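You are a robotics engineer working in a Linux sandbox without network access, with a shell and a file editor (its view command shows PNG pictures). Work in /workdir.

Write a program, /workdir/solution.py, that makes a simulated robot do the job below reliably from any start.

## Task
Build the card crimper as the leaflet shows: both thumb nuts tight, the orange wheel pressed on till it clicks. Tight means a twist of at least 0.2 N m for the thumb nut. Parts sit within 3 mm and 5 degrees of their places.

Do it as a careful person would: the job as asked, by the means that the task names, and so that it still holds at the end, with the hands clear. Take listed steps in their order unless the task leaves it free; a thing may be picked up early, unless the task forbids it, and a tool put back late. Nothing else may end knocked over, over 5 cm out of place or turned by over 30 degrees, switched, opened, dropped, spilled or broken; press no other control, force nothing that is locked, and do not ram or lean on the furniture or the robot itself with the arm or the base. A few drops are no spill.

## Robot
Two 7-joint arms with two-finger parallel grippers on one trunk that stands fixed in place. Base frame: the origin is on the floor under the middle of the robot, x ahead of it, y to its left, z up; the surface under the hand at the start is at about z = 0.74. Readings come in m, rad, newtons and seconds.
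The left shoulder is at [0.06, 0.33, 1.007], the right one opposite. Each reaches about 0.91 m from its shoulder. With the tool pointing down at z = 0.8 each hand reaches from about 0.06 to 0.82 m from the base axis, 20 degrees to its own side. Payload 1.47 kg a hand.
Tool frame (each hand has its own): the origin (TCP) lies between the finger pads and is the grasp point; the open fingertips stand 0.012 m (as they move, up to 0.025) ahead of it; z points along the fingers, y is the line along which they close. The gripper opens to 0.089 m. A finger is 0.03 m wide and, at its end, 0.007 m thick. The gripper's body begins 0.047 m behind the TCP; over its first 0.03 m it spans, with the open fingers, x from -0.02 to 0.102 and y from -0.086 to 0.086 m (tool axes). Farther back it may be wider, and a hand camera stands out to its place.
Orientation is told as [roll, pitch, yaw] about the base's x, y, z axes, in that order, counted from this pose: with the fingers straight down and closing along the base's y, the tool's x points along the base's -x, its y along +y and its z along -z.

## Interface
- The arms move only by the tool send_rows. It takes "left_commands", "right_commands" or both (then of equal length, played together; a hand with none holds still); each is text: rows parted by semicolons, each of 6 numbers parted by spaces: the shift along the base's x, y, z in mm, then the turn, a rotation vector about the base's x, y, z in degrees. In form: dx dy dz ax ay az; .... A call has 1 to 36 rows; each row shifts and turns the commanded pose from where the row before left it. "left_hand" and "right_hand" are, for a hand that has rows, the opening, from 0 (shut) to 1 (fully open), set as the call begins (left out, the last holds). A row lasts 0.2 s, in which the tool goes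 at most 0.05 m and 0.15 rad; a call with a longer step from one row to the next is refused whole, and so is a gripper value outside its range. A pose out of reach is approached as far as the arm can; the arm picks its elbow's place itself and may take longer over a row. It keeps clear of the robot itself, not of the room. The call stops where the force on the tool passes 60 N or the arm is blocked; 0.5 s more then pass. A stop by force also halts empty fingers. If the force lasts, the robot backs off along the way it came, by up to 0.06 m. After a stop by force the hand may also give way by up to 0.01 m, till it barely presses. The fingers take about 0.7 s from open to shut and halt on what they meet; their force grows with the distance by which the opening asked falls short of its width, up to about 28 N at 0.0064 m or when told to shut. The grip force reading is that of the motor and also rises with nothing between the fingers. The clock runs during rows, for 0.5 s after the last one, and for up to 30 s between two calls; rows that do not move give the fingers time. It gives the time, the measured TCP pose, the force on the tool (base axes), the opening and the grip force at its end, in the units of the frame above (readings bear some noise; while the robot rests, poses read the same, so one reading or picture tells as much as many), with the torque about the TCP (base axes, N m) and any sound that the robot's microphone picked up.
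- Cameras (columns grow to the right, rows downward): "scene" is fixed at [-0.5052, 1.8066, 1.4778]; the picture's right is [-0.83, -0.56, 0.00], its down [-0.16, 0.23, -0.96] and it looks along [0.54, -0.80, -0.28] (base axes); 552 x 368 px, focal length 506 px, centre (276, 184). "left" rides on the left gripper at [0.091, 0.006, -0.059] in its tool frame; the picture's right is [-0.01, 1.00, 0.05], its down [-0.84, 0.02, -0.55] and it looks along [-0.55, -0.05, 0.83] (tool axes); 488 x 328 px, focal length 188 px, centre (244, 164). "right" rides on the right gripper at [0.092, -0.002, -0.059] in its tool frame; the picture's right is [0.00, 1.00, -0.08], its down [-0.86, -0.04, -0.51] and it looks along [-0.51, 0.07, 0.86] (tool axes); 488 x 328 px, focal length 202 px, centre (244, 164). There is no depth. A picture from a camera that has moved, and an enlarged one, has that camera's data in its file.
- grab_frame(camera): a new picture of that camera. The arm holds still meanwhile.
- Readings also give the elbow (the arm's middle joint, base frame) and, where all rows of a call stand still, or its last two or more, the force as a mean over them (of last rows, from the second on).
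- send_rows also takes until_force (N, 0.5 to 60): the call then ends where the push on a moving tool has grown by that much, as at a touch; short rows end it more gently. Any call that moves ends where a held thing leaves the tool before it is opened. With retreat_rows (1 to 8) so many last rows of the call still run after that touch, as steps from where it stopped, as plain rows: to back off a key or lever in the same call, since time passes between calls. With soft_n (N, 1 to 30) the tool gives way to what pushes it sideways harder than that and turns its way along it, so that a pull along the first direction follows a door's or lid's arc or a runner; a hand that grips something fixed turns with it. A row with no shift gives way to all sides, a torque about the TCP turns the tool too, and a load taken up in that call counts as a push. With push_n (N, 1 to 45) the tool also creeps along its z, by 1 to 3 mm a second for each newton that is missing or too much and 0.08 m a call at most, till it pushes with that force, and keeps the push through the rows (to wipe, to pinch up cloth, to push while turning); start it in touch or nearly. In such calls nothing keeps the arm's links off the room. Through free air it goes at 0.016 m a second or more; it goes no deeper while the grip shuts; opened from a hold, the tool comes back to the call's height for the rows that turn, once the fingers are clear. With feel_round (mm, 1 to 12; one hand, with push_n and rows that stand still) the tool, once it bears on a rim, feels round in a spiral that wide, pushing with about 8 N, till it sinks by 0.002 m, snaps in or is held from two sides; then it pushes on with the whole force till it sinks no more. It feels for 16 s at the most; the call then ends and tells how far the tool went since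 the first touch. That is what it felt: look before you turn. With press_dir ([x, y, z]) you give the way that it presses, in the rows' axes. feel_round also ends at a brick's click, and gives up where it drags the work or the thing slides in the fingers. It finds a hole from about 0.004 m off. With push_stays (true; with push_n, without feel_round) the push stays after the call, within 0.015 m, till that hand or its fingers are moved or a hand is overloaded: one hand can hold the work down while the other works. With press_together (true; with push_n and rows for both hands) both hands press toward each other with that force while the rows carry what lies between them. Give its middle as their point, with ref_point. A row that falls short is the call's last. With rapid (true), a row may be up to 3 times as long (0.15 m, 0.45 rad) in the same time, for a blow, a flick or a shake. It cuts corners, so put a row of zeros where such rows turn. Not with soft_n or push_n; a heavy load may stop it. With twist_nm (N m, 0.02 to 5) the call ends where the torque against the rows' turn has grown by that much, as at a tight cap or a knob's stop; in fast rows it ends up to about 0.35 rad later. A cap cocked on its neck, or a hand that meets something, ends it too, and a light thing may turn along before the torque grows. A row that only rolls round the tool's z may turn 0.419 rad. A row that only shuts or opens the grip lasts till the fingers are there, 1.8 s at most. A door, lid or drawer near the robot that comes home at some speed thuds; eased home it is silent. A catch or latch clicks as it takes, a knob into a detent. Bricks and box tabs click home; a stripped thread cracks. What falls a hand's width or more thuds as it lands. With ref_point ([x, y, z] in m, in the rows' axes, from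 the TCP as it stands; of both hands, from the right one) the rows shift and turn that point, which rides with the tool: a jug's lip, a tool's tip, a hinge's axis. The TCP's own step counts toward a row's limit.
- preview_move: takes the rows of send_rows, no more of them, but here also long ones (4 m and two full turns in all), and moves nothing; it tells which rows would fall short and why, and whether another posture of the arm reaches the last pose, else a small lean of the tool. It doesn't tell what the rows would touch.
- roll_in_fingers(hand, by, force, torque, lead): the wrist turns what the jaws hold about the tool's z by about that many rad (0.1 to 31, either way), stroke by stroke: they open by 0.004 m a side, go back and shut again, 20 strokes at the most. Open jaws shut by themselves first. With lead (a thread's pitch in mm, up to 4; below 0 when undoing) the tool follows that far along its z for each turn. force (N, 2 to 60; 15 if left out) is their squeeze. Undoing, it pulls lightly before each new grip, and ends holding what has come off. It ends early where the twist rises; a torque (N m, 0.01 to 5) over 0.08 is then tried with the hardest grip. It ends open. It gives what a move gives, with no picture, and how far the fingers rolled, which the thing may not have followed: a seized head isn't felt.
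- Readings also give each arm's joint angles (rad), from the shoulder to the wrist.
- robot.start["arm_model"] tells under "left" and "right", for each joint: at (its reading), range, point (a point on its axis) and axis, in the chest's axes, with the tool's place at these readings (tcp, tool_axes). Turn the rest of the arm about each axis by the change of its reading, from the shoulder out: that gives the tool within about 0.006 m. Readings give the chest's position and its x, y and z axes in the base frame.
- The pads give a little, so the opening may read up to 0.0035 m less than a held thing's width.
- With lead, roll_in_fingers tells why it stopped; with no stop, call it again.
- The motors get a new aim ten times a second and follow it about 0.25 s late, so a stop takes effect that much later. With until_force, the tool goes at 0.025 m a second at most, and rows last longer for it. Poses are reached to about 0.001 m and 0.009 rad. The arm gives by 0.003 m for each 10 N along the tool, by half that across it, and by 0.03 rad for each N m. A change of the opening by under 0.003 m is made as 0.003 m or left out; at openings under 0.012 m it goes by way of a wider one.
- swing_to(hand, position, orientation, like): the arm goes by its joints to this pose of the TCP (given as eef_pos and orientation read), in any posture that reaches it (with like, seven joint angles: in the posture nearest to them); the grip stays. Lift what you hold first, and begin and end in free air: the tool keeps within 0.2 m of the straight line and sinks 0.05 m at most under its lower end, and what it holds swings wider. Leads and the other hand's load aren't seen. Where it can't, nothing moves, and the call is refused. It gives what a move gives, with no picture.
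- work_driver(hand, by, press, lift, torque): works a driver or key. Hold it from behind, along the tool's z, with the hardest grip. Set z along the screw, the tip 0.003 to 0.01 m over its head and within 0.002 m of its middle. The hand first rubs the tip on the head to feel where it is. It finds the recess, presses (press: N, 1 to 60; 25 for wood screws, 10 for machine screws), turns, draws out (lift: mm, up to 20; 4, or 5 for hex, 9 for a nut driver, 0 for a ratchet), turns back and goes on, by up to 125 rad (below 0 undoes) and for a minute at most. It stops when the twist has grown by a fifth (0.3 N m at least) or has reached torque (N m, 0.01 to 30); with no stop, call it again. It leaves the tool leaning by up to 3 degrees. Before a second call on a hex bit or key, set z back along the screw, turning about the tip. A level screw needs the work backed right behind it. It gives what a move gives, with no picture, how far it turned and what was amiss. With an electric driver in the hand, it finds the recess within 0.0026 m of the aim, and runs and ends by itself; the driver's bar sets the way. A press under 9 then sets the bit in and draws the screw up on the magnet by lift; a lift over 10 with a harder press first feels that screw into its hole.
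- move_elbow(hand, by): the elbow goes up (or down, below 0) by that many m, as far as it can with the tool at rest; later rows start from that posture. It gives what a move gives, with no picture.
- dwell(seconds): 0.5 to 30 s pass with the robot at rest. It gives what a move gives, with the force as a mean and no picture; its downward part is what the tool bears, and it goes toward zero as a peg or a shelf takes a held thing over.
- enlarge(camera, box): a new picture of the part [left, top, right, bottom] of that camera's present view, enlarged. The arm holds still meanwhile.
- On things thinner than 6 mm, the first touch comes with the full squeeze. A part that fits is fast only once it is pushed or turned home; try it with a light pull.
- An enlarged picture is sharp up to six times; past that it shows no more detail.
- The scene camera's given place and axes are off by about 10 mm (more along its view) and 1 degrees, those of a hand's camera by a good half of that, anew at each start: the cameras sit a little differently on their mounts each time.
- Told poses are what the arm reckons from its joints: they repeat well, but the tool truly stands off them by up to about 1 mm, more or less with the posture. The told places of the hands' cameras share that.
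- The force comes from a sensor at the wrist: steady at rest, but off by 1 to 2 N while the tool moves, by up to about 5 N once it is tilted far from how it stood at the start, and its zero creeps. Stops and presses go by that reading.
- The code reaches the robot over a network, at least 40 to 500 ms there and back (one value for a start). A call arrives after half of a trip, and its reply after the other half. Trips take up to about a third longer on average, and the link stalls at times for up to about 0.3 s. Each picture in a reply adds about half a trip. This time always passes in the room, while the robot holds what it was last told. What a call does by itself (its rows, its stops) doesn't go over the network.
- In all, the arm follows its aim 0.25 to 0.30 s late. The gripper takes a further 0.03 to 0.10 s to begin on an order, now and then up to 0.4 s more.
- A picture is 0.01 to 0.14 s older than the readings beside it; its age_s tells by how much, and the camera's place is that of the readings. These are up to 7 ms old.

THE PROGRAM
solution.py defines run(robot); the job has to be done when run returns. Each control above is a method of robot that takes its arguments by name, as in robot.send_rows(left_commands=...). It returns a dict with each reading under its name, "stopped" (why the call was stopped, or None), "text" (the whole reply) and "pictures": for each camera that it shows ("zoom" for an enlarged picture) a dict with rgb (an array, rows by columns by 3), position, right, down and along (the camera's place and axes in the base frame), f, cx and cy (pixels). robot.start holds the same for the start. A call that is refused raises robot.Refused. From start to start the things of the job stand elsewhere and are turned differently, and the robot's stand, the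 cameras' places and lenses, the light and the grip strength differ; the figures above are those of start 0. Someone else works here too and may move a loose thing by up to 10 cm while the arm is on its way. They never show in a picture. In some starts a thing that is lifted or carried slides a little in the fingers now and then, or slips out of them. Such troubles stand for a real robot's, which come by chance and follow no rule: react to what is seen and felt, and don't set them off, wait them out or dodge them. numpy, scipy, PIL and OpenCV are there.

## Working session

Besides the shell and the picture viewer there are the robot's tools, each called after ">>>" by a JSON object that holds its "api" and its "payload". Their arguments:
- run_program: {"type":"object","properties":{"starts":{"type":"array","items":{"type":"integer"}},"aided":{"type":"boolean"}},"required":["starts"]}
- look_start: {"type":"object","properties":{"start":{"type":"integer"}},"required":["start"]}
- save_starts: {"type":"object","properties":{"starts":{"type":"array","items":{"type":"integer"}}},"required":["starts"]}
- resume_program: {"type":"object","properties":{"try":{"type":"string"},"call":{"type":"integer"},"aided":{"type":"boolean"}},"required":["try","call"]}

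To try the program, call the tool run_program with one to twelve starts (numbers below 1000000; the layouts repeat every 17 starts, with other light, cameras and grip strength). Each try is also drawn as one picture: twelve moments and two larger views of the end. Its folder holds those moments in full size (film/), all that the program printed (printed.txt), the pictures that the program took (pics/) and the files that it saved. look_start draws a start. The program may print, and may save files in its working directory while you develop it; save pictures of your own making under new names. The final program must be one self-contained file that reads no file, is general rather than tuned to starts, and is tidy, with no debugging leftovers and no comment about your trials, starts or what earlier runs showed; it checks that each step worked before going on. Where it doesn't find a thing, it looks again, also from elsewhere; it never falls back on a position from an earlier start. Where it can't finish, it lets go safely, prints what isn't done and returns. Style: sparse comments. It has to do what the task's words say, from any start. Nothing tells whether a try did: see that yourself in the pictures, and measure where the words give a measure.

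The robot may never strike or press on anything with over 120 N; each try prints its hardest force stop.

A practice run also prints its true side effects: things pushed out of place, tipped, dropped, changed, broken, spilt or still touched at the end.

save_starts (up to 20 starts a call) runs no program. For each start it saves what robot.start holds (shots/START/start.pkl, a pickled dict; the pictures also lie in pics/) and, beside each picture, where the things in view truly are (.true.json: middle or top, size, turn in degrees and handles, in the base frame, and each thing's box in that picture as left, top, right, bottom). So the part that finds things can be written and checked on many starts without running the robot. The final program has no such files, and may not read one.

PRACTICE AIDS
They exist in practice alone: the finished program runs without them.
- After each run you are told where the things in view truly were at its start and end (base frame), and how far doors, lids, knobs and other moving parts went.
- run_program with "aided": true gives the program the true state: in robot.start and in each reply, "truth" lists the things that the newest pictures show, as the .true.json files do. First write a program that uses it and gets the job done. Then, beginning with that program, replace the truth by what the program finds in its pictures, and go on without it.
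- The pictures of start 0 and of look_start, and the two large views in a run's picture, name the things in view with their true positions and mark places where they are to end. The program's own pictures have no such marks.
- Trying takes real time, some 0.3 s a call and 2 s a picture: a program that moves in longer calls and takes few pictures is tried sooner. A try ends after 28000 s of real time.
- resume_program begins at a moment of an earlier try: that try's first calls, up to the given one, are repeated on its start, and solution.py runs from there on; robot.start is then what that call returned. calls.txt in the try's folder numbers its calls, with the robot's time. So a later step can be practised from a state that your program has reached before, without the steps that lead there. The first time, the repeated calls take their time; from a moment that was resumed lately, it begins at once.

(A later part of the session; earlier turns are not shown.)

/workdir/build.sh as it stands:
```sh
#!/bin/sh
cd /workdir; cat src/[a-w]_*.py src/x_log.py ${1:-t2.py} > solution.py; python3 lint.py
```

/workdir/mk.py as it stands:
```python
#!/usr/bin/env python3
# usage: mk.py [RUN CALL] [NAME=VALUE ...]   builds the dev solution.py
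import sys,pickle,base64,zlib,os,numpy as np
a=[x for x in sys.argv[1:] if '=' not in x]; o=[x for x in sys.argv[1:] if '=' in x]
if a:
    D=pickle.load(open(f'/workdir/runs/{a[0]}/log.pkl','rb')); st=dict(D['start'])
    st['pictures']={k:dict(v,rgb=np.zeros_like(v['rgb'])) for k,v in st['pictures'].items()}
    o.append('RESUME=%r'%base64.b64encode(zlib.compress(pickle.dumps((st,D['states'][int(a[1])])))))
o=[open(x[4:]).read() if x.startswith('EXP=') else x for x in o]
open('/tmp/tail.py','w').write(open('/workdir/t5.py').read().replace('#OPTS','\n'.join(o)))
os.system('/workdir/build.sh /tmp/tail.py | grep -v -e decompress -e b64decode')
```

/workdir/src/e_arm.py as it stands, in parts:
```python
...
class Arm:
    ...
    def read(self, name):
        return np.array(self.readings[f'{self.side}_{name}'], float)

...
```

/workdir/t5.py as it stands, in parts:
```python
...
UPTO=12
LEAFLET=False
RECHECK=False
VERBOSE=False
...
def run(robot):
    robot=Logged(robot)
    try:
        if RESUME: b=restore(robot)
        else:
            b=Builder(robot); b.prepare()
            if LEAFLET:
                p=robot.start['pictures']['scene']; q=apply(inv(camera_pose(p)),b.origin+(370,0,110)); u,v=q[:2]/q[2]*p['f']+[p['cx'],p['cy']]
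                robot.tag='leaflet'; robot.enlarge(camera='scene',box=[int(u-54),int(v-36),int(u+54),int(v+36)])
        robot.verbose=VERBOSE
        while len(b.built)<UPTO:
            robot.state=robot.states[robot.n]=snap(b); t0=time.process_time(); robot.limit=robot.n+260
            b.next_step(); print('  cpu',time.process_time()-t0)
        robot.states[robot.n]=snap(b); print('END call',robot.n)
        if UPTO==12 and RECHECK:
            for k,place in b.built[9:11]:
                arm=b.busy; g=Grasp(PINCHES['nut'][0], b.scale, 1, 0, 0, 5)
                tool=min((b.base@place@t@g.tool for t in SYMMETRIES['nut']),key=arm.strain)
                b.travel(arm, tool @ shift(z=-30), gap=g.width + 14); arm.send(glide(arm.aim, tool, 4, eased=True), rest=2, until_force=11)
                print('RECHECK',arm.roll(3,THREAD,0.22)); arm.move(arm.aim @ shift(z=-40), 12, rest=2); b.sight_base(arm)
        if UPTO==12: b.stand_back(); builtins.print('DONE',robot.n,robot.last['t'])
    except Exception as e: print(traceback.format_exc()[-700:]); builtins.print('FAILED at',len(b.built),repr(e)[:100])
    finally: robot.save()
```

```bash
cd /workdir && python3 - <<'E'
s=open('t5.py').read()
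a=s.index("            if LEAFLET:"); b=s.index("        robot.verbose")
s=s[:a]+s[b:]
s=s.replace("LEAFLET=False\n","")
open('t5.py','w').write(s)
E
grep -n -w -E "snap|RESUME|UPTO|RECHECK|VERBOSE|restore|Logged|run" src/[a-w]_*.py; cat src/x_log.py; ./mk.py RECHECK=True; python3 -c "import solution"
```

```text
src/e_arm.py:69:        return 'snap' in self.heard or 'click' in self.heard
import pickle, time, sys, builtins, traceback
np.set_printoptions(precision=2, suppress=True, linewidth=200)
_out=open('log.txt','w')
def print(*a):
    builtins.print(*[round(float(x),2) if isinstance(x,(float,np.floating)) else x for x in a],file=_out,flush=True)
class Logged:
    def __init__(s, robot, verbose=False):
        s.r=robot; s.start=robot.start; s.Refused=robot.Refused; s.n=0; s.log=[]; s.tag=''; s.last=dict(robot.start); s.verbose=verbose; s.state=None; s.states={}; s.limit=1e9
    def __getattr__(s, name):
        def f(**a):
            if s.n>s.limit: raise RuntimeError('dev call limit')
            try: r=getattr(s.r,name)(**a); s.n+=1
            except s.r.Refused as e: print('   REFUSAL',name,str(e)[:200]); raise
            s.last.update({k:v for k,v in r.items() if k!='pictures'})
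            s.log.append(dict(n=s.n,name=name,args=a,tag=s.tag,reply=r,read={k:v for k,v in s.last.items() if k not in('pictures','text','arm_model')}))
            extra=[l.replace('the force on the tool changed by as much as was asked','TOUCH').replace("; the commanded pose now lies on the row's line, as far along as the tool got",'').replace('; the commanded pose is now the measured one','').replace(' (the readings are from after the stop)','') for l in r['text'].split('\n') if not l.startswith(('left_','right_','chest','t:','taken','stops so far','truth')) and 'joints allow' not in l and 'times; it has' not in l]
            if s.verbose and name not in('enlarge','grab_frame'):
                h='left' if ('left_commands' in a or a.get('hand')=='left') else 'right'; g=lambda k:np.array(r[h+'_'+k])
                extra.insert(0,f"{(g('eef_pos')*1000).round(1)} {np.degrees(g('orientation')).round(1)} F{g('contact_force')} M{g('moment')} gap {g('finger_gap')*1000:.1f}")
            if extra: print(f'   [{s.n}]',' | '.join(extra)[:500])
            return r
        return f
    def save(s): pickle.dump(dict(start=s.start,log=s.log,state=s.state,states=s.states),open('log.pkl','wb'))
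```

```bash
cd /workdir && cat src/e_arm.py src/f_grasp.py
```

```text
# ---------------------------------------------------------------- arms

DOWN = np.diag([-1.0, 1.0, -1.0, 1.0])
OPEN = 88.9


def upright_tool(position, yaw):
    return shift(*position) @ turn(yaw * Z) @ DOWN


def glide(start, goal, stride, swing=8.0, eased=False):
    """Poses on the straight way from start to goal, one for each row."""
    way = between(start, goal)
    count = int(max(norm(way[:3]) / stride, norm(way[3:]) / swing)) + 1
    pace = np.r_[0.3, 0.65, np.ones(count - 1), 0.65, 0.3] if eased and count > 1 else np.ones(count)
    return [nudged(start, t * way) for t in np.cumsum(pace) / pace.sum()]


class Arm:
    def __init__(self, robot, side, readings):
        self.robot, self.side, self.readings = robot, side, readings
        self.sign = 1 if side == 'left' else -1
        model = robot.start['arm_model'][side]
        chest = shift(*np.array(readings['chest position']) * 1000)
        self.points, self.axes = apply(chest, np.array(model['point']) * 1000), unit(np.array(model['axis']))
        self.zero, self.limits = np.array(model['at']), np.array(model['range'])
        self.tcp = chest @ frame(np.array(model['tcp']) * 1000, model['tool_axes'][2], model['tool_axes'][1])
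        self.offset = np.eye(4)
        self.aim = self.pose
        self.told_mount = inv(self.pose) @ camera_pose(robot.start['pictures'][side])
        self.mount, self.hues = self.told_mount, []
        self.load, self.width, self.heard = None, 0.0, ''

    def read(self, name):
        return np.array(self.readings[f'{self.side}_{name}'], float)

    @property
    def pose(self):
        T = shift(*self.read('eef_pos') * 1000)
        T[:3, :3] = Rotation.from_euler('xyz', self.read('orientation')).as_matrix()
        return self.offset @ T @ DOWN

    @property
    def gap(self):
        return float(self.read('finger_gap')) * 1000

    @property
    def joints(self):
        return self.read('joint angles')

    def bodies(self, tool):
        """The gripper and what it holds, at this pose."""
        return gripper(tool, self.gap) + ([(self.load.shape, tool @ self.load.pose)] if self.load else [])

    def call(self, control, **arguments):
        try:
            reply = getattr(self.robot, control)(**arguments)
        except self.robot.Refused as refusal:
            raise Refused(f'the {self.side} arm refused {control}: {refusal}')
        self.readings.update(reply)
        self.heard += reply.get('heard') or ''
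        if self.load and (self.gap < self.width - 6 or 'held thing left' in (reply['stopped'] or '')):
            self.aim = self.pose
            self.load.pose, kind, self.load = self.pose @ self.load.pose, self.load.kind, None
            raise Lost(f'the {kind} slipped out of the fingers')
        return reply

    def heard_click(self):
        return 'snap' in self.heard or 'click' in self.heard

    def chain(self, joints):
        T, points, axes = np.eye(4), [], []
        for point, axis, change in zip(self.points, self.axes, np.degrees(joints - self.zero)):
            points.append(apply(T, point))
            axes.append(T[:3, :3] @ axis)
            hinge = turn(axis * change)
            hinge[:3, 3] = point - hinge[:3, :3] @ point
            T = T @ hinge
        return T @ self.tcp, np.array(points), np.array(axes)

    def posture(self, goal):
        """Joint angles that reach the goal with the elbow up and with room at every joint, or None."""
        wrist = apply(goal, (0, 0, -240)) - self.points[0]
        if not 200 < norm(wrist) < 730:
            return None
        joints = np.array([-self.sign * np.radians(heading(wrist)), 0.2, 0, 1.7, 0, 1.25, 0])
        joints[6] = np.radians(self.sign * rotvec(goal @ inv(self.chain(joints)[0]))[2])
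        for _ in range(12):
            tool, points, axes = self.chain(joints)
            miss = between(tool, goal)
            if norm(miss) < 0.5:
                joints[6] = np.radians(wrap(np.degrees(joints[6])))
                free = np.all((joints > self.limits[:, 0] + 0.2) & (joints < self.limits[:, 1] - 0.2))
                return joints if free and joints[3] > 0.65 and joints[5] > 0.15 else None
            J = np.c_[np.cross(axes, tool[:3, 3] - points) / 300, axes].T * [1, 1, 0, 1, 1, 1, 1]
            step = J.T @ np.linalg.solve(J @ J.T + 1e-3 * np.eye(6), miss * np.repeat([1 / 300, np.pi / 180], 3))
            joints = joints + step / max(1.0, norm(step) / 0.8)
        return None

    def can_follow(self, poses):
        postures = [None if pose is None else self.posture(pose) for pose in poses]
        return all(p is not None for p in postures) and abs(np.diff(postures, axis=0)).max() < 1.5

    def outward(self, point):
        return unit((point - self.points[0]) * [1, 1, 0])

    def strain(self, tool):
        """How awkward a pose is: leaning, or with the camera turned toward the shoulder."""
        return lean(tool) + angle(tool[:3, 0], self.outward(tool[:3, 3])) / 30

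    def send(self, poses, gap=None, rest=0, **options):
        """Plays the poses as rows. Returns why they were stopped, or None."""
        poses = list(poses)
        poses += [poses[-1] if poses else self.aim] * rest
        if gap is not None:
            options[f'{self.side}_hand'] = float(np.clip(gap / OPEN, 0, 1))
        for first in range(0, len(poses), 36):
            rows, aims = [], [self.aim]
            for pose in poses[first:first + 36]:
                rows.append(np.round(between(aims[-1], pose), 1) + 0.0)
                aims.append(nudged(aims[-1], rows[-1]))
            self.aim = aims[-1]
            text = '; '.join(' '.join(f'{v:.1f}' for v in row) for row in rows)
            reply = self.call('send_rows', **{f'{self.side}_commands': text}, **options)
            stopped = reply['stopped'] or ('out of reach' if 'out of reach' in reply['text'] else None)
            if stopped:
                self.aim = self.pose
                touch = re.search(r"row (\d+).*on the row's line", stopped)
                if touch:
                    end, way = aims[int(touch[1])], unit(np.sum(rows[:int(touch[1])][-3:], axis=0)[:3])
                    self.aim = shift(*way * (between(end, self.pose)[:3] @ way)) @ end
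                return stopped
        return None

    def move(self, goal, stride=30.0, rest=0, gap=None):
        """A straight move through free air."""
        stopped = self.send(glide(self.aim, goal, stride, eased=True), gap, rest)
        if stopped and norm(between(self.pose, goal)) > 5:
            raise Failed(f'the {self.side} arm did not arrive: {stopped}')

    def swing(self, goal, splits=2):
        """A long move, made by the joints so that the elbow stays up; in two halves, if it is refused."""
        joints = self.posture(goal)
        if joints is None:
            raise Failed(f"out of the {self.side} arm's reach")
        try:
            reply = self.call('swing_to', hand=self.side, position=((goal - self.offset)[:3, 3] / 1000).tolist(),
                              orientation=Rotation.from_matrix((goal @ DOWN)[:3, :3]).as_euler('xyz').tolist(), like=joints.tolist())
        except Refused:
            print('REFUSED', self.joints, joints, self.aim[:3, 3], goal[:3, 3])
            if not splits:
                raise
            half = self.chain((self.joints + joints) / 2)[0]
            half[:3, 3] = (self.aim + goal)[:3, 3] / 2 + 20 * Z
            self.swing(half, splits - 1)
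            return self.swing(goal, splits - 1)
        self.aim = self.pose
        if norm(between(self.pose, goal)) > 8:
            raise Failed(f'the {self.side} arm did not arrive: {reply["stopped"]}')

    def vantage(self, target, yaw, distance, lowest, slant=28.0):
        """A reachable pose from which the camera sees the target, leaning toward the shoulder if need be."""
        sight = self.mount[:3, 3] + distance * (turn(-slant * Y)[:3, 2])
        for lean, spin in itertools.product(range(0, 50, 6), (0, 15, -15, 30, -30)):
            leaning = turn(lean * np.cross(self.outward(target), Z))
            pose = shift(*target) @ leaning @ turn((yaw + spin) * Z) @ DOWN @ shift(*-sight)
            pose[2, 3] = max(pose[2, 3], lowest)
            if self.posture(pose) is not None:
                return pose
        raise Failed('no place to look from')

    def grip(self, gap, rest=4):
        return self.send([], gap, rest)

    def relax(self):
        """Takes the load off a hand that presses on something."""
        force = self.read('contact_force')
        if norm(force) > 7:
            self.send([shift(*force * 0.15) @ self.aim])

    def feel_round(self):
        self.send([], rest=1, push_n=5, feel_round=4, press_dir=[0, 0, -1])
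        self.aim = self.pose

    def roll(self, radians, lead, torque):
        """Rolls a nut in the fingers. Tells whether the torque was reached."""
        reply = self.call('roll_in_fingers', hand=self.side, by=radians, lead=lead, torque=torque)
        self.aim = self.pose
        return 'rose to the torque' in (reply['stopped'] or '')

    def look(self, points, limit=4.0):
        """A picture, enlarged round these points."""
        full = self.robot.start['pictures'][self.side]
        size = np.array(full['rgb'].shape[1::-1], float)
        local = apply(inv(self.pose @ self.mount), points)
        pixels = np.clip(local[:, :2] / np.maximum(local[:, 2:], 1) * full['f'] + [full['cx'], full['cy']], 0, size)
        extent = np.ceil(size * np.clip(((np.ptp(pixels, axis=0) + 12) / size).max(), 1 / limit, 0.94))
        corner = np.clip(np.round((pixels.min(0) + pixels.max(0) - extent) / 2), 0, size - extent)
        reply = self.robot.enlarge(camera=self.side, box=[int(v) for v in (*corner, *corner + extent)])
        return View(reply['pictures']['zoom'], self)


# ---------------------------------------------------------------- grasps

ANY_PITCH = [a + b for a in (0, 90, 180, -90) for b in (0, 8, -8, 16, -16, 22, -22, 28, -28, 36, -36)]
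# Middle, closing axis, width, how far the fingertips may reach past the middle, and the cost of choosing it.
PINCHES = {
    'cheek': [((0, 0, 68), Y, 64, (12, 5, 1), 0), ((0, 0, 68), X, 16, (12, 5), 25),
              ((0, 0, 42), Y, 64, (5, 1), 30), ((0, 0, 20), X, 16, (12,), 40)],
    'drive roller': [((0, 0, 0), Y, 27, (10, 6), 0)],
    'red roller': [((0, 0, 0), Y, 27, (10, 6), 0)],
    'block': [((0, 0, 15), X, 22.5, (6, 3, 0), 0), ((0, 0, 15), Y, 19.8, (6, 3, 0), 10)],
    'feed table': [((x, 0, 37.4), Y, 31.8, (10, 5), abs(x)) for x in (0, 14, -14)]
                  + [((30 * a, 9 * b, 11), X, 18, (5, 2), 20) for a in SIDES for b in SIDES],
    'top bar': [((x, 0, 4), Y, 46, (3, 1, -1), abs(x)) for x in (0, 14, -14, 30, -30)],
    'nut': [((0, 0, 11.5), Y, 27.5, (6, 3, 0.5, -1.5), 0)],
    'wheel': [((0, 0, 15), Y, 41.6, (6, 3, 0), 0)],
}
HALF_TURN = [np.eye(4), turn(180 * Z)]
ROLLS = [turn(a * X) for a in range(-32, 33, 8)]
SYMMETRIES = {
    'cheek': HALF_TURN, 'block': HALF_TURN, 'feed table': HALF_TURN, 'top bar': [np.eye(4)],
    'drive roller': ROLLS, 'red roller': [a @ b for a in HALF_TURN for b in ROLLS],
    'nut': [turn(a * Z) for a in range(0, 360, 15)], 'wheel': [turn(a * Z) for a in range(0, 360, 15)],
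}
TIPPED = [[np.eye(4)]] + [[turn(tilt * axis) for axis in (X, -X, Y, -Y)] for tilt in (12, 90, 102)]
THREAD, TWIST = 1.0, 0.3


class Grasp:
    """The tool's pose in a part's frame as it closes, and once the part has squared up to the pads."""

    def __init__(self, pinch, scale, side, pitch, roll, bite):
        middle, axis, width, bites, cost = pinch
        self.width, self.name = width * scale, (middle, width, pitch, roll, bite)
        self.cost = cost + 2 * abs(roll) + 4 * (bites[0] - bite)
        square = frame(np.array(middle) * scale, -Z, side * axis) @ turn(pitch * Y)
        self.tool, self.hold = (square @ turn(a * X) @ shift(z=bite * scale - tip(self.width)) for a in (roll, 0))


def grasps_at(pinches, scale, rolls=(0,)):
    return [Grasp(pinch, scale, *choice) for pinch in pinches
            for choice in itertools.product(SIDES, ANY_PITCH, rolls, pinch[3])]


def lean(tool):
    return angle(tool[:3, 2], -Z)


def leans(poses, tool):
    return np.degrees(np.arccos(np.clip(-np.array(poses)[:, 2, :3] @ tool[:3, 2], -1, 1)))


def towed(base, pin, way):
    """Where the base ends when this pin is pulled toward the robot: it swivels a little, like a trailer."""
    goal = apply(base, pin) - way * X
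    for _ in range(10):
        x, y, _ = base[:3, :3] @ pin
        base = base @ turn(np.degrees(way / 10 * y / (x * x + y * y + 80 ** 2)) * Z)
    return shift(*goal - apply(base, pin)) @ base
```

```bash
cd /workdir && cat src/g_bench.py src/b_parts.py
```

```text
# ---------------------------------------------------------------- the workbench

class Bench:
    """What is known of the table and the things on it, and how the hands get about."""

    def __init__(self, robot):
        self.robot = robot
        readings = dict(robot.start)
        self.left, self.right = self.arms = Arm(robot, 'left', readings), Arm(robot, 'right', readings)
        self.table, self.scale, self.shapes = 740.0, 1.0, None
        self.base = self.origin = self.busy = None
        self.built, self.loose, self.clutter, self.cloths = [], [], [], []
        self.misses, self.phantoms, self.finger_views = [], [], {}
        self.together = self.clicked = False

    def other(self, arm):
        return self.left if arm is self.right else self.right

    def stock(self, kind):
        return [thing for thing in self.loose if thing.kind == kind]

    def crimper(self):
        return [Thing(kind, self.shapes[kind], self.base @ place) for kind, place in [('base', np.eye(4))] + self.built]

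    def obstacles(self, but=None):
        return [thing for thing in self.crimper() + self.loose + self.clutter if thing is not but]

    def within_bounds(self, bodies):
        """Above the table, and short of the trunk and of the walls."""
        x, y, z = (corners(bodies) - (0, 0, self.table)).T
        sideways = (abs(y) < 480) | (abs(y - self.origin[1]) < 590)
        return np.all((z > 0.8) & sideways & (x > 150))

    def raised(self, arm, pose, load=()):
        """The nearest reachable pose at which the hand and its load are above everything."""
        lift = max(0.0, self.table + 145 - corners(arm.bodies(pose) + list(load))[:, 2].min())
        for back in (0, 8, 16, 30, 50, -20, -50):
            high = shift(*lift * Z - back * arm.outward(pose[:3, 3])) @ pose
            if arm.posture(high) is not None:
                return high
        return None

    def rise(self, arm):
        high = self.raised(arm, arm.aim)
        if high is None:
            high = shift(z=max(0.0, self.table + 170 - arm.aim[2, 3])) @ arm.aim
        if high[2, 3] > arm.aim[2, 3] + 3:
            arm.move(high)

    def park(self, arm):
        self.rise(arm)
        middle = 0 if self.origin is None else self.origin[1] / 2
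        arm.swing(upright_tool((310, middle + 380 * arm.sign, self.table + 270), 180))
        self.busy = None

    def travel(self, arm, goal, rest=2, gap=None):
        """Takes the hand to the goal, over the top of things; the other hand makes way."""
        if not self.together and self.busy not in (None, arm):
            self.park(self.busy)
        self.busy = arm
        joints, over = arm.posture(goal), self.raised(arm, goal)
        if joints is None or over is None:
            raise Failed(f'out of the {arm.side} arm\'s reach')
        if abs(joints - arm.joints).max() > 0.3 or norm(between(arm.aim, goal)[:2]) > 15:
            self.rise(arm)
            arm.swing(over)
        arm.move(goal, rest=rest, gap=gap)

    def look_at(self, arm, target, yaw, distance, points, slant=28.0):
        self.travel(arm, arm.vantage(target, yaw * arm.sign, distance, self.table + 175, slant), gap=OPEN)
        return arm.look(points)

    def overview(self, arm, attempt=0):
        x, y = ((440, 90), (500, -20), (330, 60))[attempt % 3]
        self.travel(arm, upright_tool((x, y * arm.sign, self.table + 300), 5 * arm.sign), gap=OPEN)
        return arm.look(apply(arm.pose @ arm.mount, [Z]), 1)

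    def base_views(self, arm, yaws):
        bounds = apply(self.base, np.vstack([box(95, 95, (0, 10)), box(65, 65, (0, 130))]))
        return [self.look_at(arm, self.base[:3, 3] + 30 * Z, yaw, distance, bounds) for yaw, distance in yaws]

    def measure_up(self):
        """Finds the base, and with it the table's height, the kit's scale and the cameras' mounts."""
        for arm in self.arms:
            self.park(arm)
        for arm in self.arms:
            self.robot.tag = 'finger'
            self.travel(arm, shift(350, 60 * arm.sign, self.table + 170) @ turn(20 * arm.sign * Z) @ turn(22 * Y) @ DOWN, 4, 36)
            self.finger_views[arm] = arm.look(apply(arm.pose, box(22, 38, (-20, 38))))
            arm.mount = mount_from_fingers(self.finger_views[arm])
            for attempt in range(5):
                self.robot.tag = 'over'
                if attempt or self.base is None:
                    self.base = spot_base(self.overview(arm, attempt), self.table)
                if self.base is not None:
                    self.robot.tag = 'base'
                    views = self.base_views(arm, ((0, 400), (50, 230), (120, 240)))
                    fits = [calibrate(views, self.finger_views[arm], self.base @ turn(yaw * Z), self.scale) for yaw in range(0, 360, 90)]
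                    base, scale, mount, quality = max(fits, key=lambda fit: sum(fit[3]))
                    print('calib', base[:3, 3], heading(base[:3, 0]), scale * 100, np.array(quality), between(arm.told_mount, mount))
                    if min(quality) > 0.45:
                        break
            else:
                raise Failed('the base was not found')
            self.base, self.table, self.scale, arm.mount = base, base[2, 3], scale, mount
        self.shapes, self.origin = kit_shapes(self.scale), self.base[:3, 3].copy()

    def measure_finely(self):
        """Measures again where the work is done, and makes the arms agree on where the base is."""
        self.robot.tag = 'rich'
        fits = {}
        for arm in sorted(self.arms, key=lambda arm: arm is not self.busy):
            views = self.base_views(arm, ((130, 240), (110, 460), (50, 230), (-30, 460), (-60, 240)))
            base, scale, mount, quality = calibrate(views, self.finger_views[arm], self.base, self.scale)
            print('calib', base[:3, 3], heading(base[:3, 0]), scale * 100, np.array(quality), between(arm.told_mount, mount))
            if min(quality) > 0.45:
                fits[arm], arm.mount, self.base = np.r_[base[:3, 3], scale], mount, base
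        if fits:
            mean = np.mean(list(fits.values()), axis=0)
            self.base[:3, 3], self.table, self.scale, self.shapes = mean[:3], mean[2], mean[3], kit_shapes(mean[3])
            for arm, fit in fits.items():
                arm.offset = shift(*(mean - fit)[:3])
                arm.aim = arm.offset @ arm.aim

    def crimper_items(self, view, base, screens=()):
        camera = inv(view.pose)
        parts = [(self.shapes[kind], camera @ base @ place, -0.03) for kind, place in [('base', np.eye(4))] + self.built]
        return [(view, *part[:2], view.fingers() + list(screens) + [p for p in parts if p is not part]) for part in parts]

    def track_base(self, view, reaches=(10, 7, 5, 3, 2), start=None, screens=()):
        """The base's pose near where it was thought to be, and how well the pictures bear it out."""
        start = self.base if start is None else start
        start = shift(z=self.table - start[2, 3]) @ start

        def scene(x):
            return self.crimper_items(view, nudged(start, x), screens)

        x = fit_edges(scene, [10, 10, 1.0 * (lean(view.tool) > 50), 0, 0, 8], reaches)
        return nudged(start, x), mean_support(scene(x))

    def find_base(self, arm):
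        """Finds the base again after it has moved."""
        whole = Shape([apply(inv(self.base) @ pose, piece.points) for shape, pose in self.crimper() for piece in shape.pieces], step=8.0)
        for attempt in range(4):
            bounds = self.base[:3, 3] + box(130 + 40 * attempt, 130 + 40 * attempt, (0, 60))
            view = self.look_at(arm, self.base[:3, 3] + 30 * Z, 40 + 40 * attempt, 300 + 50 * attempt, bounds)
            poses = [shift(z=self.table) @ turn(yaw * Z) for yaw in range(0, 360, 6)]
            poses = guesses([view], 'base', whole, poses, self.base[:3, 3], 60 + 50 * attempt, 12)
            fits = [self.track_base(view, (20, 14, 10, 7, 5, 3, 2), pose @ twin) for pose in [self.base] + poses for twin in HALF_TURN]
            base, quality = max(fits, key=lambda fit: fit[1])
            print('find_base', base[:3, 3], heading(base[:3, 0]), np.array([f[1] for f in fits[:8]]), quality)
            if quality > 0.48:
                self.base = base
                return
        raise Failed('the base was not found')

    def opening(self, arm, tool, width, obstacles, part, margin=0.8):
        """The widest of some openings with which the hand gets to this pose untouched, or None."""
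        shut = gripper(tool, width)
        if not self.within_bounds(shut) or arm.posture(tool) is None or clearance(shut, obstacles) < margin:
            return None
        for gap in np.minimum(width + np.array([20, 12, 6]), OPEN):
            ways = [gripper(tool @ shift(z=-back), gap) for back in (0, 15, 35)]
            if all(clearance(way[:1], obstacles + [part]) > 3 + margin and clearance(way[1:], obstacles) > margin
                   and clearance(way[1:], [part]) > 0.8 for way in ways):
                ends = [self.raised(arm, tool @ shift(z=-45)), self.raised(arm, tool, [part])]
                return gap if arm.can_follow([ends[0], tool @ shift(z=-45), tool, shift(z=25) @ tool, ends[1]]) else None
        return None

    def draw_base_near(self):
        """Pulls the base out from between the boards by one of its pins, to where both hands reach it."""
        for _ in range(5):
            way = self.base[0, 3] - np.clip(self.origin[0] - 200, 380, 460)
            if way < 25:
                return
            arm, pin, tool, gap = self.tow_hold(way)
            self.robot.tag = 'drag'
            self.travel(arm, tool @ shift(z=-45), gap=gap)
            base, quality = self.track_base(arm.look(corners(self.crimper())))
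            print('tow', arm.side, pin, lean(tool), gap, way, between(self.base, base), quality)
            if quality > 0.4:
                tool, self.base = shift(*apply(base, pin) - apply(self.base, pin)) @ tool, base
                arm.move(tool @ shift(z=-16))
                if not arm.send(glide(arm.aim, tool, 5), rest=1, until_force=10):
                    arm.grip(0)
                    arm.send(glide(arm.aim, shift(-way) @ arm.aim, 10, eased=True), rest=1)
                    print('  gap', arm.gap)
                    self.base = towed(base, pin, tool[0, 3] - arm.pose[0, 3])
                    arm.grip(gap)
                arm.move(arm.aim @ shift(z=-30))
            print('  predicted', self.base[:3, 3], heading(self.base[:3, 0]))
            self.find_base(arm)
        raise Failed('the base could not be drawn near')

    def tow_hold(self, way):
        choices = []
        for pin, arm in itertools.product(np.array(PINS) * self.scale, self.arms):
            slant = angle((self.base[:3, :3] @ pin) * [1, 1, 0], -X)
            pinch = apply(self.base, pin) / self.scale, X, 5.7, (10, 8, 6), slant + 3 * (arm is not self.busy)
            choices += [(grasp.cost + lean(grasp.tool), arm, pin, grasp) for grasp in grasps_at([pinch], self.scale)
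                        if lean(grasp.tool) < 25]
        for _, arm, pin, grasp in sorted(choices, key=lambda choice: choice[0]):
            gap = self.opening(arm, grasp.tool, grasp.width, [], self.crimper()[0])
            end = shift(-way) @ grasp.tool
            if gap and arm.can_follow([grasp.tool, end]) and clearance(
                    gripper(end, gap), [(self.shapes['base'], towed(self.base, pin, way))]) > 0.8:
                return arm, pin, grasp.tool, gap
        raise Failed('no way to take hold of the base')

    def nearer_arm(self, point):
        return min(self.arms, key=lambda arm: norm(point - arm.points[0]) - 40 * (arm is self.busy))

    def needed(self, kind):
        return 2 if kind == 'board' else sum(step[0] == kind for step in STEPS[len(self.built):])

    def spot(self, views, kind, middle, reach, effort, others, count, known=()):
        """Parts of a kind that the pictures show lying within reach of the middle."""
        shape = self.shapes[kind]
        poses = guesses(views, kind, shape, rest_poses(kind, shape, self.table, self.scale, effort), middle, reach, 20 * count + 10)
        poses = [pose for pose in poses if sum(norm(apply(pose, shape.middle) - place) < 25 for place in self.phantoms) < 2]
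        found = detect(views, kind, shape, list(known) + poses, others, count + 1)
        print('   spot', kind, effort, *[f'{t.score:.2f} {t.middle.round().astype(int)} T{angle(t.pose[:3, 2], Z):.0f} h{corners([t])[:, 2].min() - self.table:.1f};' for t in found if t.score > 0.3])
        return [thing for thing in found if thing.score > SURE and corners([thing])[:, 2].min() > self.table - 8][:count]

    def views_round(self, middle):
        arm, views = self.nearer_arm(middle), []
        middle = np.r_[middle[:2], self.table + 20]
        self.robot.tag = 'survey'
        for yaw in (100, 25, -55):
            self.travel(arm, arm.vantage(middle, yaw * arm.sign, 490, self.table + 200, 24), gap=OPEN)
            level = shift(*middle) @ turn(heading(arm.aim[:3, 0]) * Z)
            views += [arm.look(apply(level, box((-70 * a, 220 * a), 200, 0))) for a in SIDES]
        return views

    def take_stock(self, views, middle, wanted=None):
        """Notes what lies round a point, with more effort for a wanted kind."""
        near = [thing for thing in self.loose if norm(thing.middle[:2] - middle[:2]) < 200]
        again = [refine(views, thing, self.obstacles(thing)) for thing in near if thing.kind != wanted]
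        self.loose = [thing for thing in self.loose if thing not in near] + [thing for thing in again if thing.score > SURE]
        for kind in RESTS:
            for effort in range(3 if kind == wanted else 1):
                missing = self.needed(kind) - sum(thing.score > 0.6 for thing in self.stock(kind))
                if missing > 0:
                    self.loose += self.spot(views, kind, middle, 100 if kind == 'board' else 240, effort, self.obstacles(),
                                            1 if kind == 'board' else missing)
            for thing in sorted(self.stock(kind), key=lambda thing: -thing.score)[self.needed(kind):]:
                self.loose.remove(thing)

    def survey(self):
        places = self.stock_places()
        pictures = [self.views_round(place) for place in places]
        self.clutter = spot_leaflet(sum(pictures, []), self.origin)
        for views, place in zip(pictures, places):
            self.take_stock(views, place)
            self.cloths += spot_towel(views, place, self.table)

    def stock_places(self):
        return [self.origin + (55 - 10 * arm.sign, 255 * arm.sign, 0)
                for arm in sorted(self.arms, key=lambda arm: arm is not self.busy)]

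    def search(self, kind, last=None):
        """Looks for a part where it was last, then all over the table."""
        places = self.stock_places() + [self.base[:3, 3], self.origin] + [self.base[:3, 3] + 280 * a * Y for a in SIDES]
        for place in ([] if last is None else [last]) + places:
            self.take_stock(self.views_round(place), place, kind)
            if len(self.stock(kind)) == self.needed(kind):
                return

    def inspect(self, thing):
        """Corrects a part's pose from two close pictures."""
        arm = self.nearer_arm(thing.middle)
        self.robot.tag = 'inspect'
        bounds = thing.middle + box(*[thing.shape.radius * 0.7 + 8] * 3)
        views = [self.look_at(arm, thing.middle, yaw, 220, bounds) for yaw in (30, 125)]
        for effort in range(3):
            found = self.spot(views, thing.kind, thing.middle, 18, effort, self.obstacles(thing), 1, [thing.pose])
            if found and (found[0].score > 0.6 or effort == 2):
                thing.pose, thing.score = found[0].pose, found[0].score
                return
        self.phantoms.append(thing.middle)
        raise Lost(f'the {thing.kind} is not where it was')


# ---------------------------------------------------------------- the kit, at its middle size
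# The crimper's x runs along the rollers toward the wheel, its y toward the rods, its z up from the table.

SIDES = (-1, 1)
PINS = [(55 * a, -22, 28) for a in SIDES] + [(30 * a, 53 * b, 24) for a in SIDES for b in SIDES]


def axle(radius, start, end):
    return lathe([(radius, start), (radius, end)], along_x=True)


def prong(side):
    return np.vstack([box(8, (6.4 * side, 32 * side), (0, 81)), box(8, (8.4 * side, 32 * side), (1, 84))])


ROLLER = [axle(13.5, -43, 43), axle(7.9, -46.2, 46.2), axle(5.95, -66, 66)]
PIECES = {
    'base': [box(79.1, 74.1, (0.5, 11.7))]
            + [lathe([(2.85, 12), (2.85, 117), (2.05, 118)], 55 * a, 22) for a in SIDES]
            + [lathe([(2.85, 12), (2.85, top - 2.5), (1.6, top)], x, y, 16) for x, y, top in PINS],
    'cheek': [box(8, 6.4, (0, 22)), prong(-1), prong(1)],
    'drive roller': ROLLER + [axle(3.95, 0, 82)],
    'red roller': ROLLER,
    'block': [box(8.45, 6, (0, 23.5))] + [box((8.45 * a, 11.25 * a), 9.9, (3.3, 23.5)) for a in SIDES],
    'feed table': [box(43.9, 15.9, (34.6, 40.3))] + [box((21 * a, 39 * a), 15.9, (0, 34.6)) for a in SIDES],
    'top bar': [box(68, 23, (0, 8))],
    'nut': [lathe([(14, 6), (14, 17)], sides=12), lathe([(8, 0), (8, 6)], sides=16)],
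    'wheel': [lathe([(21, 8), (21, 22), (18, 25)], sides=16), lathe([(11, 0), (11, 8)], sides=16)],
    'board': [box(105, 120, (0, 9))],
}
LEAFLET = Shape([np.vstack([box((-10, 195), 218, (0, 8)), box((175, 195), 218, (262, 270))])], step=8.0)
PAINT = {'top bar': 'teal', 'feed table': 'purple', 'cheek': 'cream', 'red roller': 'red', 'wheel': 'orange',
         'drive roller': 'steel', 'block': 'brass', 'nut': 'black', 'board': 'wood', 'base': 'teal',
         'leaflet': 'paper', 'towel': 'mint'}
# Ways to lie, the usual ones first: the turn from upright, and the yaw after which the part looks the same.
ON_SIDE, ON_END = ((90, 0, 0), 360), ((0, 90, 0), 360)
UPRIGHT, UPSIDE_DOWN, ROUND, ROUND_FLIPPED = (((a, 0, 0), period) for period in (180, 1) for a in (0, 180))
RESTS = {
    'top bar': ([((0, 0, 0), 360)], []),
    'feed table': ([UPRIGHT, ((0, 9, 0), 360), ((20, 0, 0), 360), ON_SIDE, UPSIDE_DOWN], [ON_END]),
    'cheek': ([UPRIGHT], [ON_END, ON_SIDE, UPSIDE_DOWN]),
    'red roller': ([UPRIGHT], []),
    'wheel': ([ROUND, ROUND_FLIPPED], [ON_SIDE]),
    'drive roller': ([((0, 0, 0), 360)], []),
    'block': ([UPRIGHT, ON_SIDE, ON_END, UPSIDE_DOWN], []),
    'nut': ([ROUND, ROUND_FLIPPED], [ON_SIDE]),
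    'board': ([UPRIGHT], []),
}
AXES = {'drive roller': X, 'red roller': X, 'nut': Z, 'wheel': Z}
PERCHES = {'drive roller': (0, 9, 17.5), 'red roller': (0, 9, 17.5), 'top bar': (0, 9, 21), 'board': (0,)}
HOLES = {
    'cheek': [(0, 22 * a, z, 3.25, up) for a in SIDES for z, up in ((84, 1), (0, -1))],
    'top bar': [(55 * a, 11, z, 3.2, up) for a in SIDES for z, up in ((8, 1), (0, -1))],
    'nut': [(0, 0, 17, 3.25, 1), (0, 0, 0, 3.25, -1)],
}
# The leaflet's order: each part, its place, and how deep it goes from where it first engages.
STEPS = ([('cheek', shift(55 * a, 0, 12), 106) for a in SIDES]
         + [('drive roller', shift(z=40), 62), ('red roller', shift(z=66.3), 36)]
         + [('block', shift(55 * a, 0, 72), 24) for a in SIDES]
         + [('feed table', shift(0, 53 * a, 12), 12) for a in SIDES]
         + [('top bar', shift(0, 11, 96), 22)]
         + [('nut', shift(55 * a, 22, 104), 14) for a in SIDES]
         + [('wheel', shift(66.5, 0, 40) @ turn(90 * Y), 15)])


class Thing:
    def __init__(self, kind, shape, pose, score=0.0):
        self.kind, self.shape, self.pose, self.score = kind, shape, pose, score

    def __iter__(self):
        return iter((self.shape, self.pose))

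    @property
    def middle(self):
        return apply(self.pose, self.shape.middle)


def kit_shapes(scale):
    return {kind: Shape(pieces, HOLES.get(kind, ()), scale, max(1.0, np.ptp(pieces[0], axis=0).max() / 50))
            for kind, pieces in PIECES.items()}


# ---------------------------------------------------------------- the gripper

def slab(x, y, z, corner):
    return np.vstack([box(x - corner, y, z), box(x, y, (z[0] + corner, z[1] - corner))])


FINGERTIP = [slab(15.8, (2, 7), (-39, 0), 1.4), slab(14.55, (0.05, 2), (-38, -0.4), 1.7), box(5.4, (7, 14.7), (-39, -8))]
PAD = Shape(FINGERTIP, step=1.0)
FINGER = Shape(FINGERTIP + [np.vstack([box(12, (4, 19), (-50, -38)), box(12, (6, 41), (-85, -62))])], step=3.0)
PALM = Shape([np.vstack([box(20, 48, (-77, -47)), box(38, 50, (-150, -100))]), box((-57, -30), 18, (-125, -85)),
              box((80, 112), 16, (-84, -47)), np.vstack([box((90, 100), 5, (-80, -70)), box((30, 40), 5, (-135, -120))]),
              lathe([(42, -290), (42, -150)], sides=12)], step=8.0)


def tip(gap):
    """How far the fingertips stand ahead of the TCP."""
    return np.sqrt(55 ** 2 - (gap / 2 - 9) ** 2) - 31.1


def finger_poses(gap):
    return [turn(a * Z) @ shift(0, gap / 2, tip(gap)) for a in (0, 180)]


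def gripper(tool, gap):
    return [(PALM, tool)] + [(FINGER, tool @ pose) for pose in finger_poses(gap)]
```

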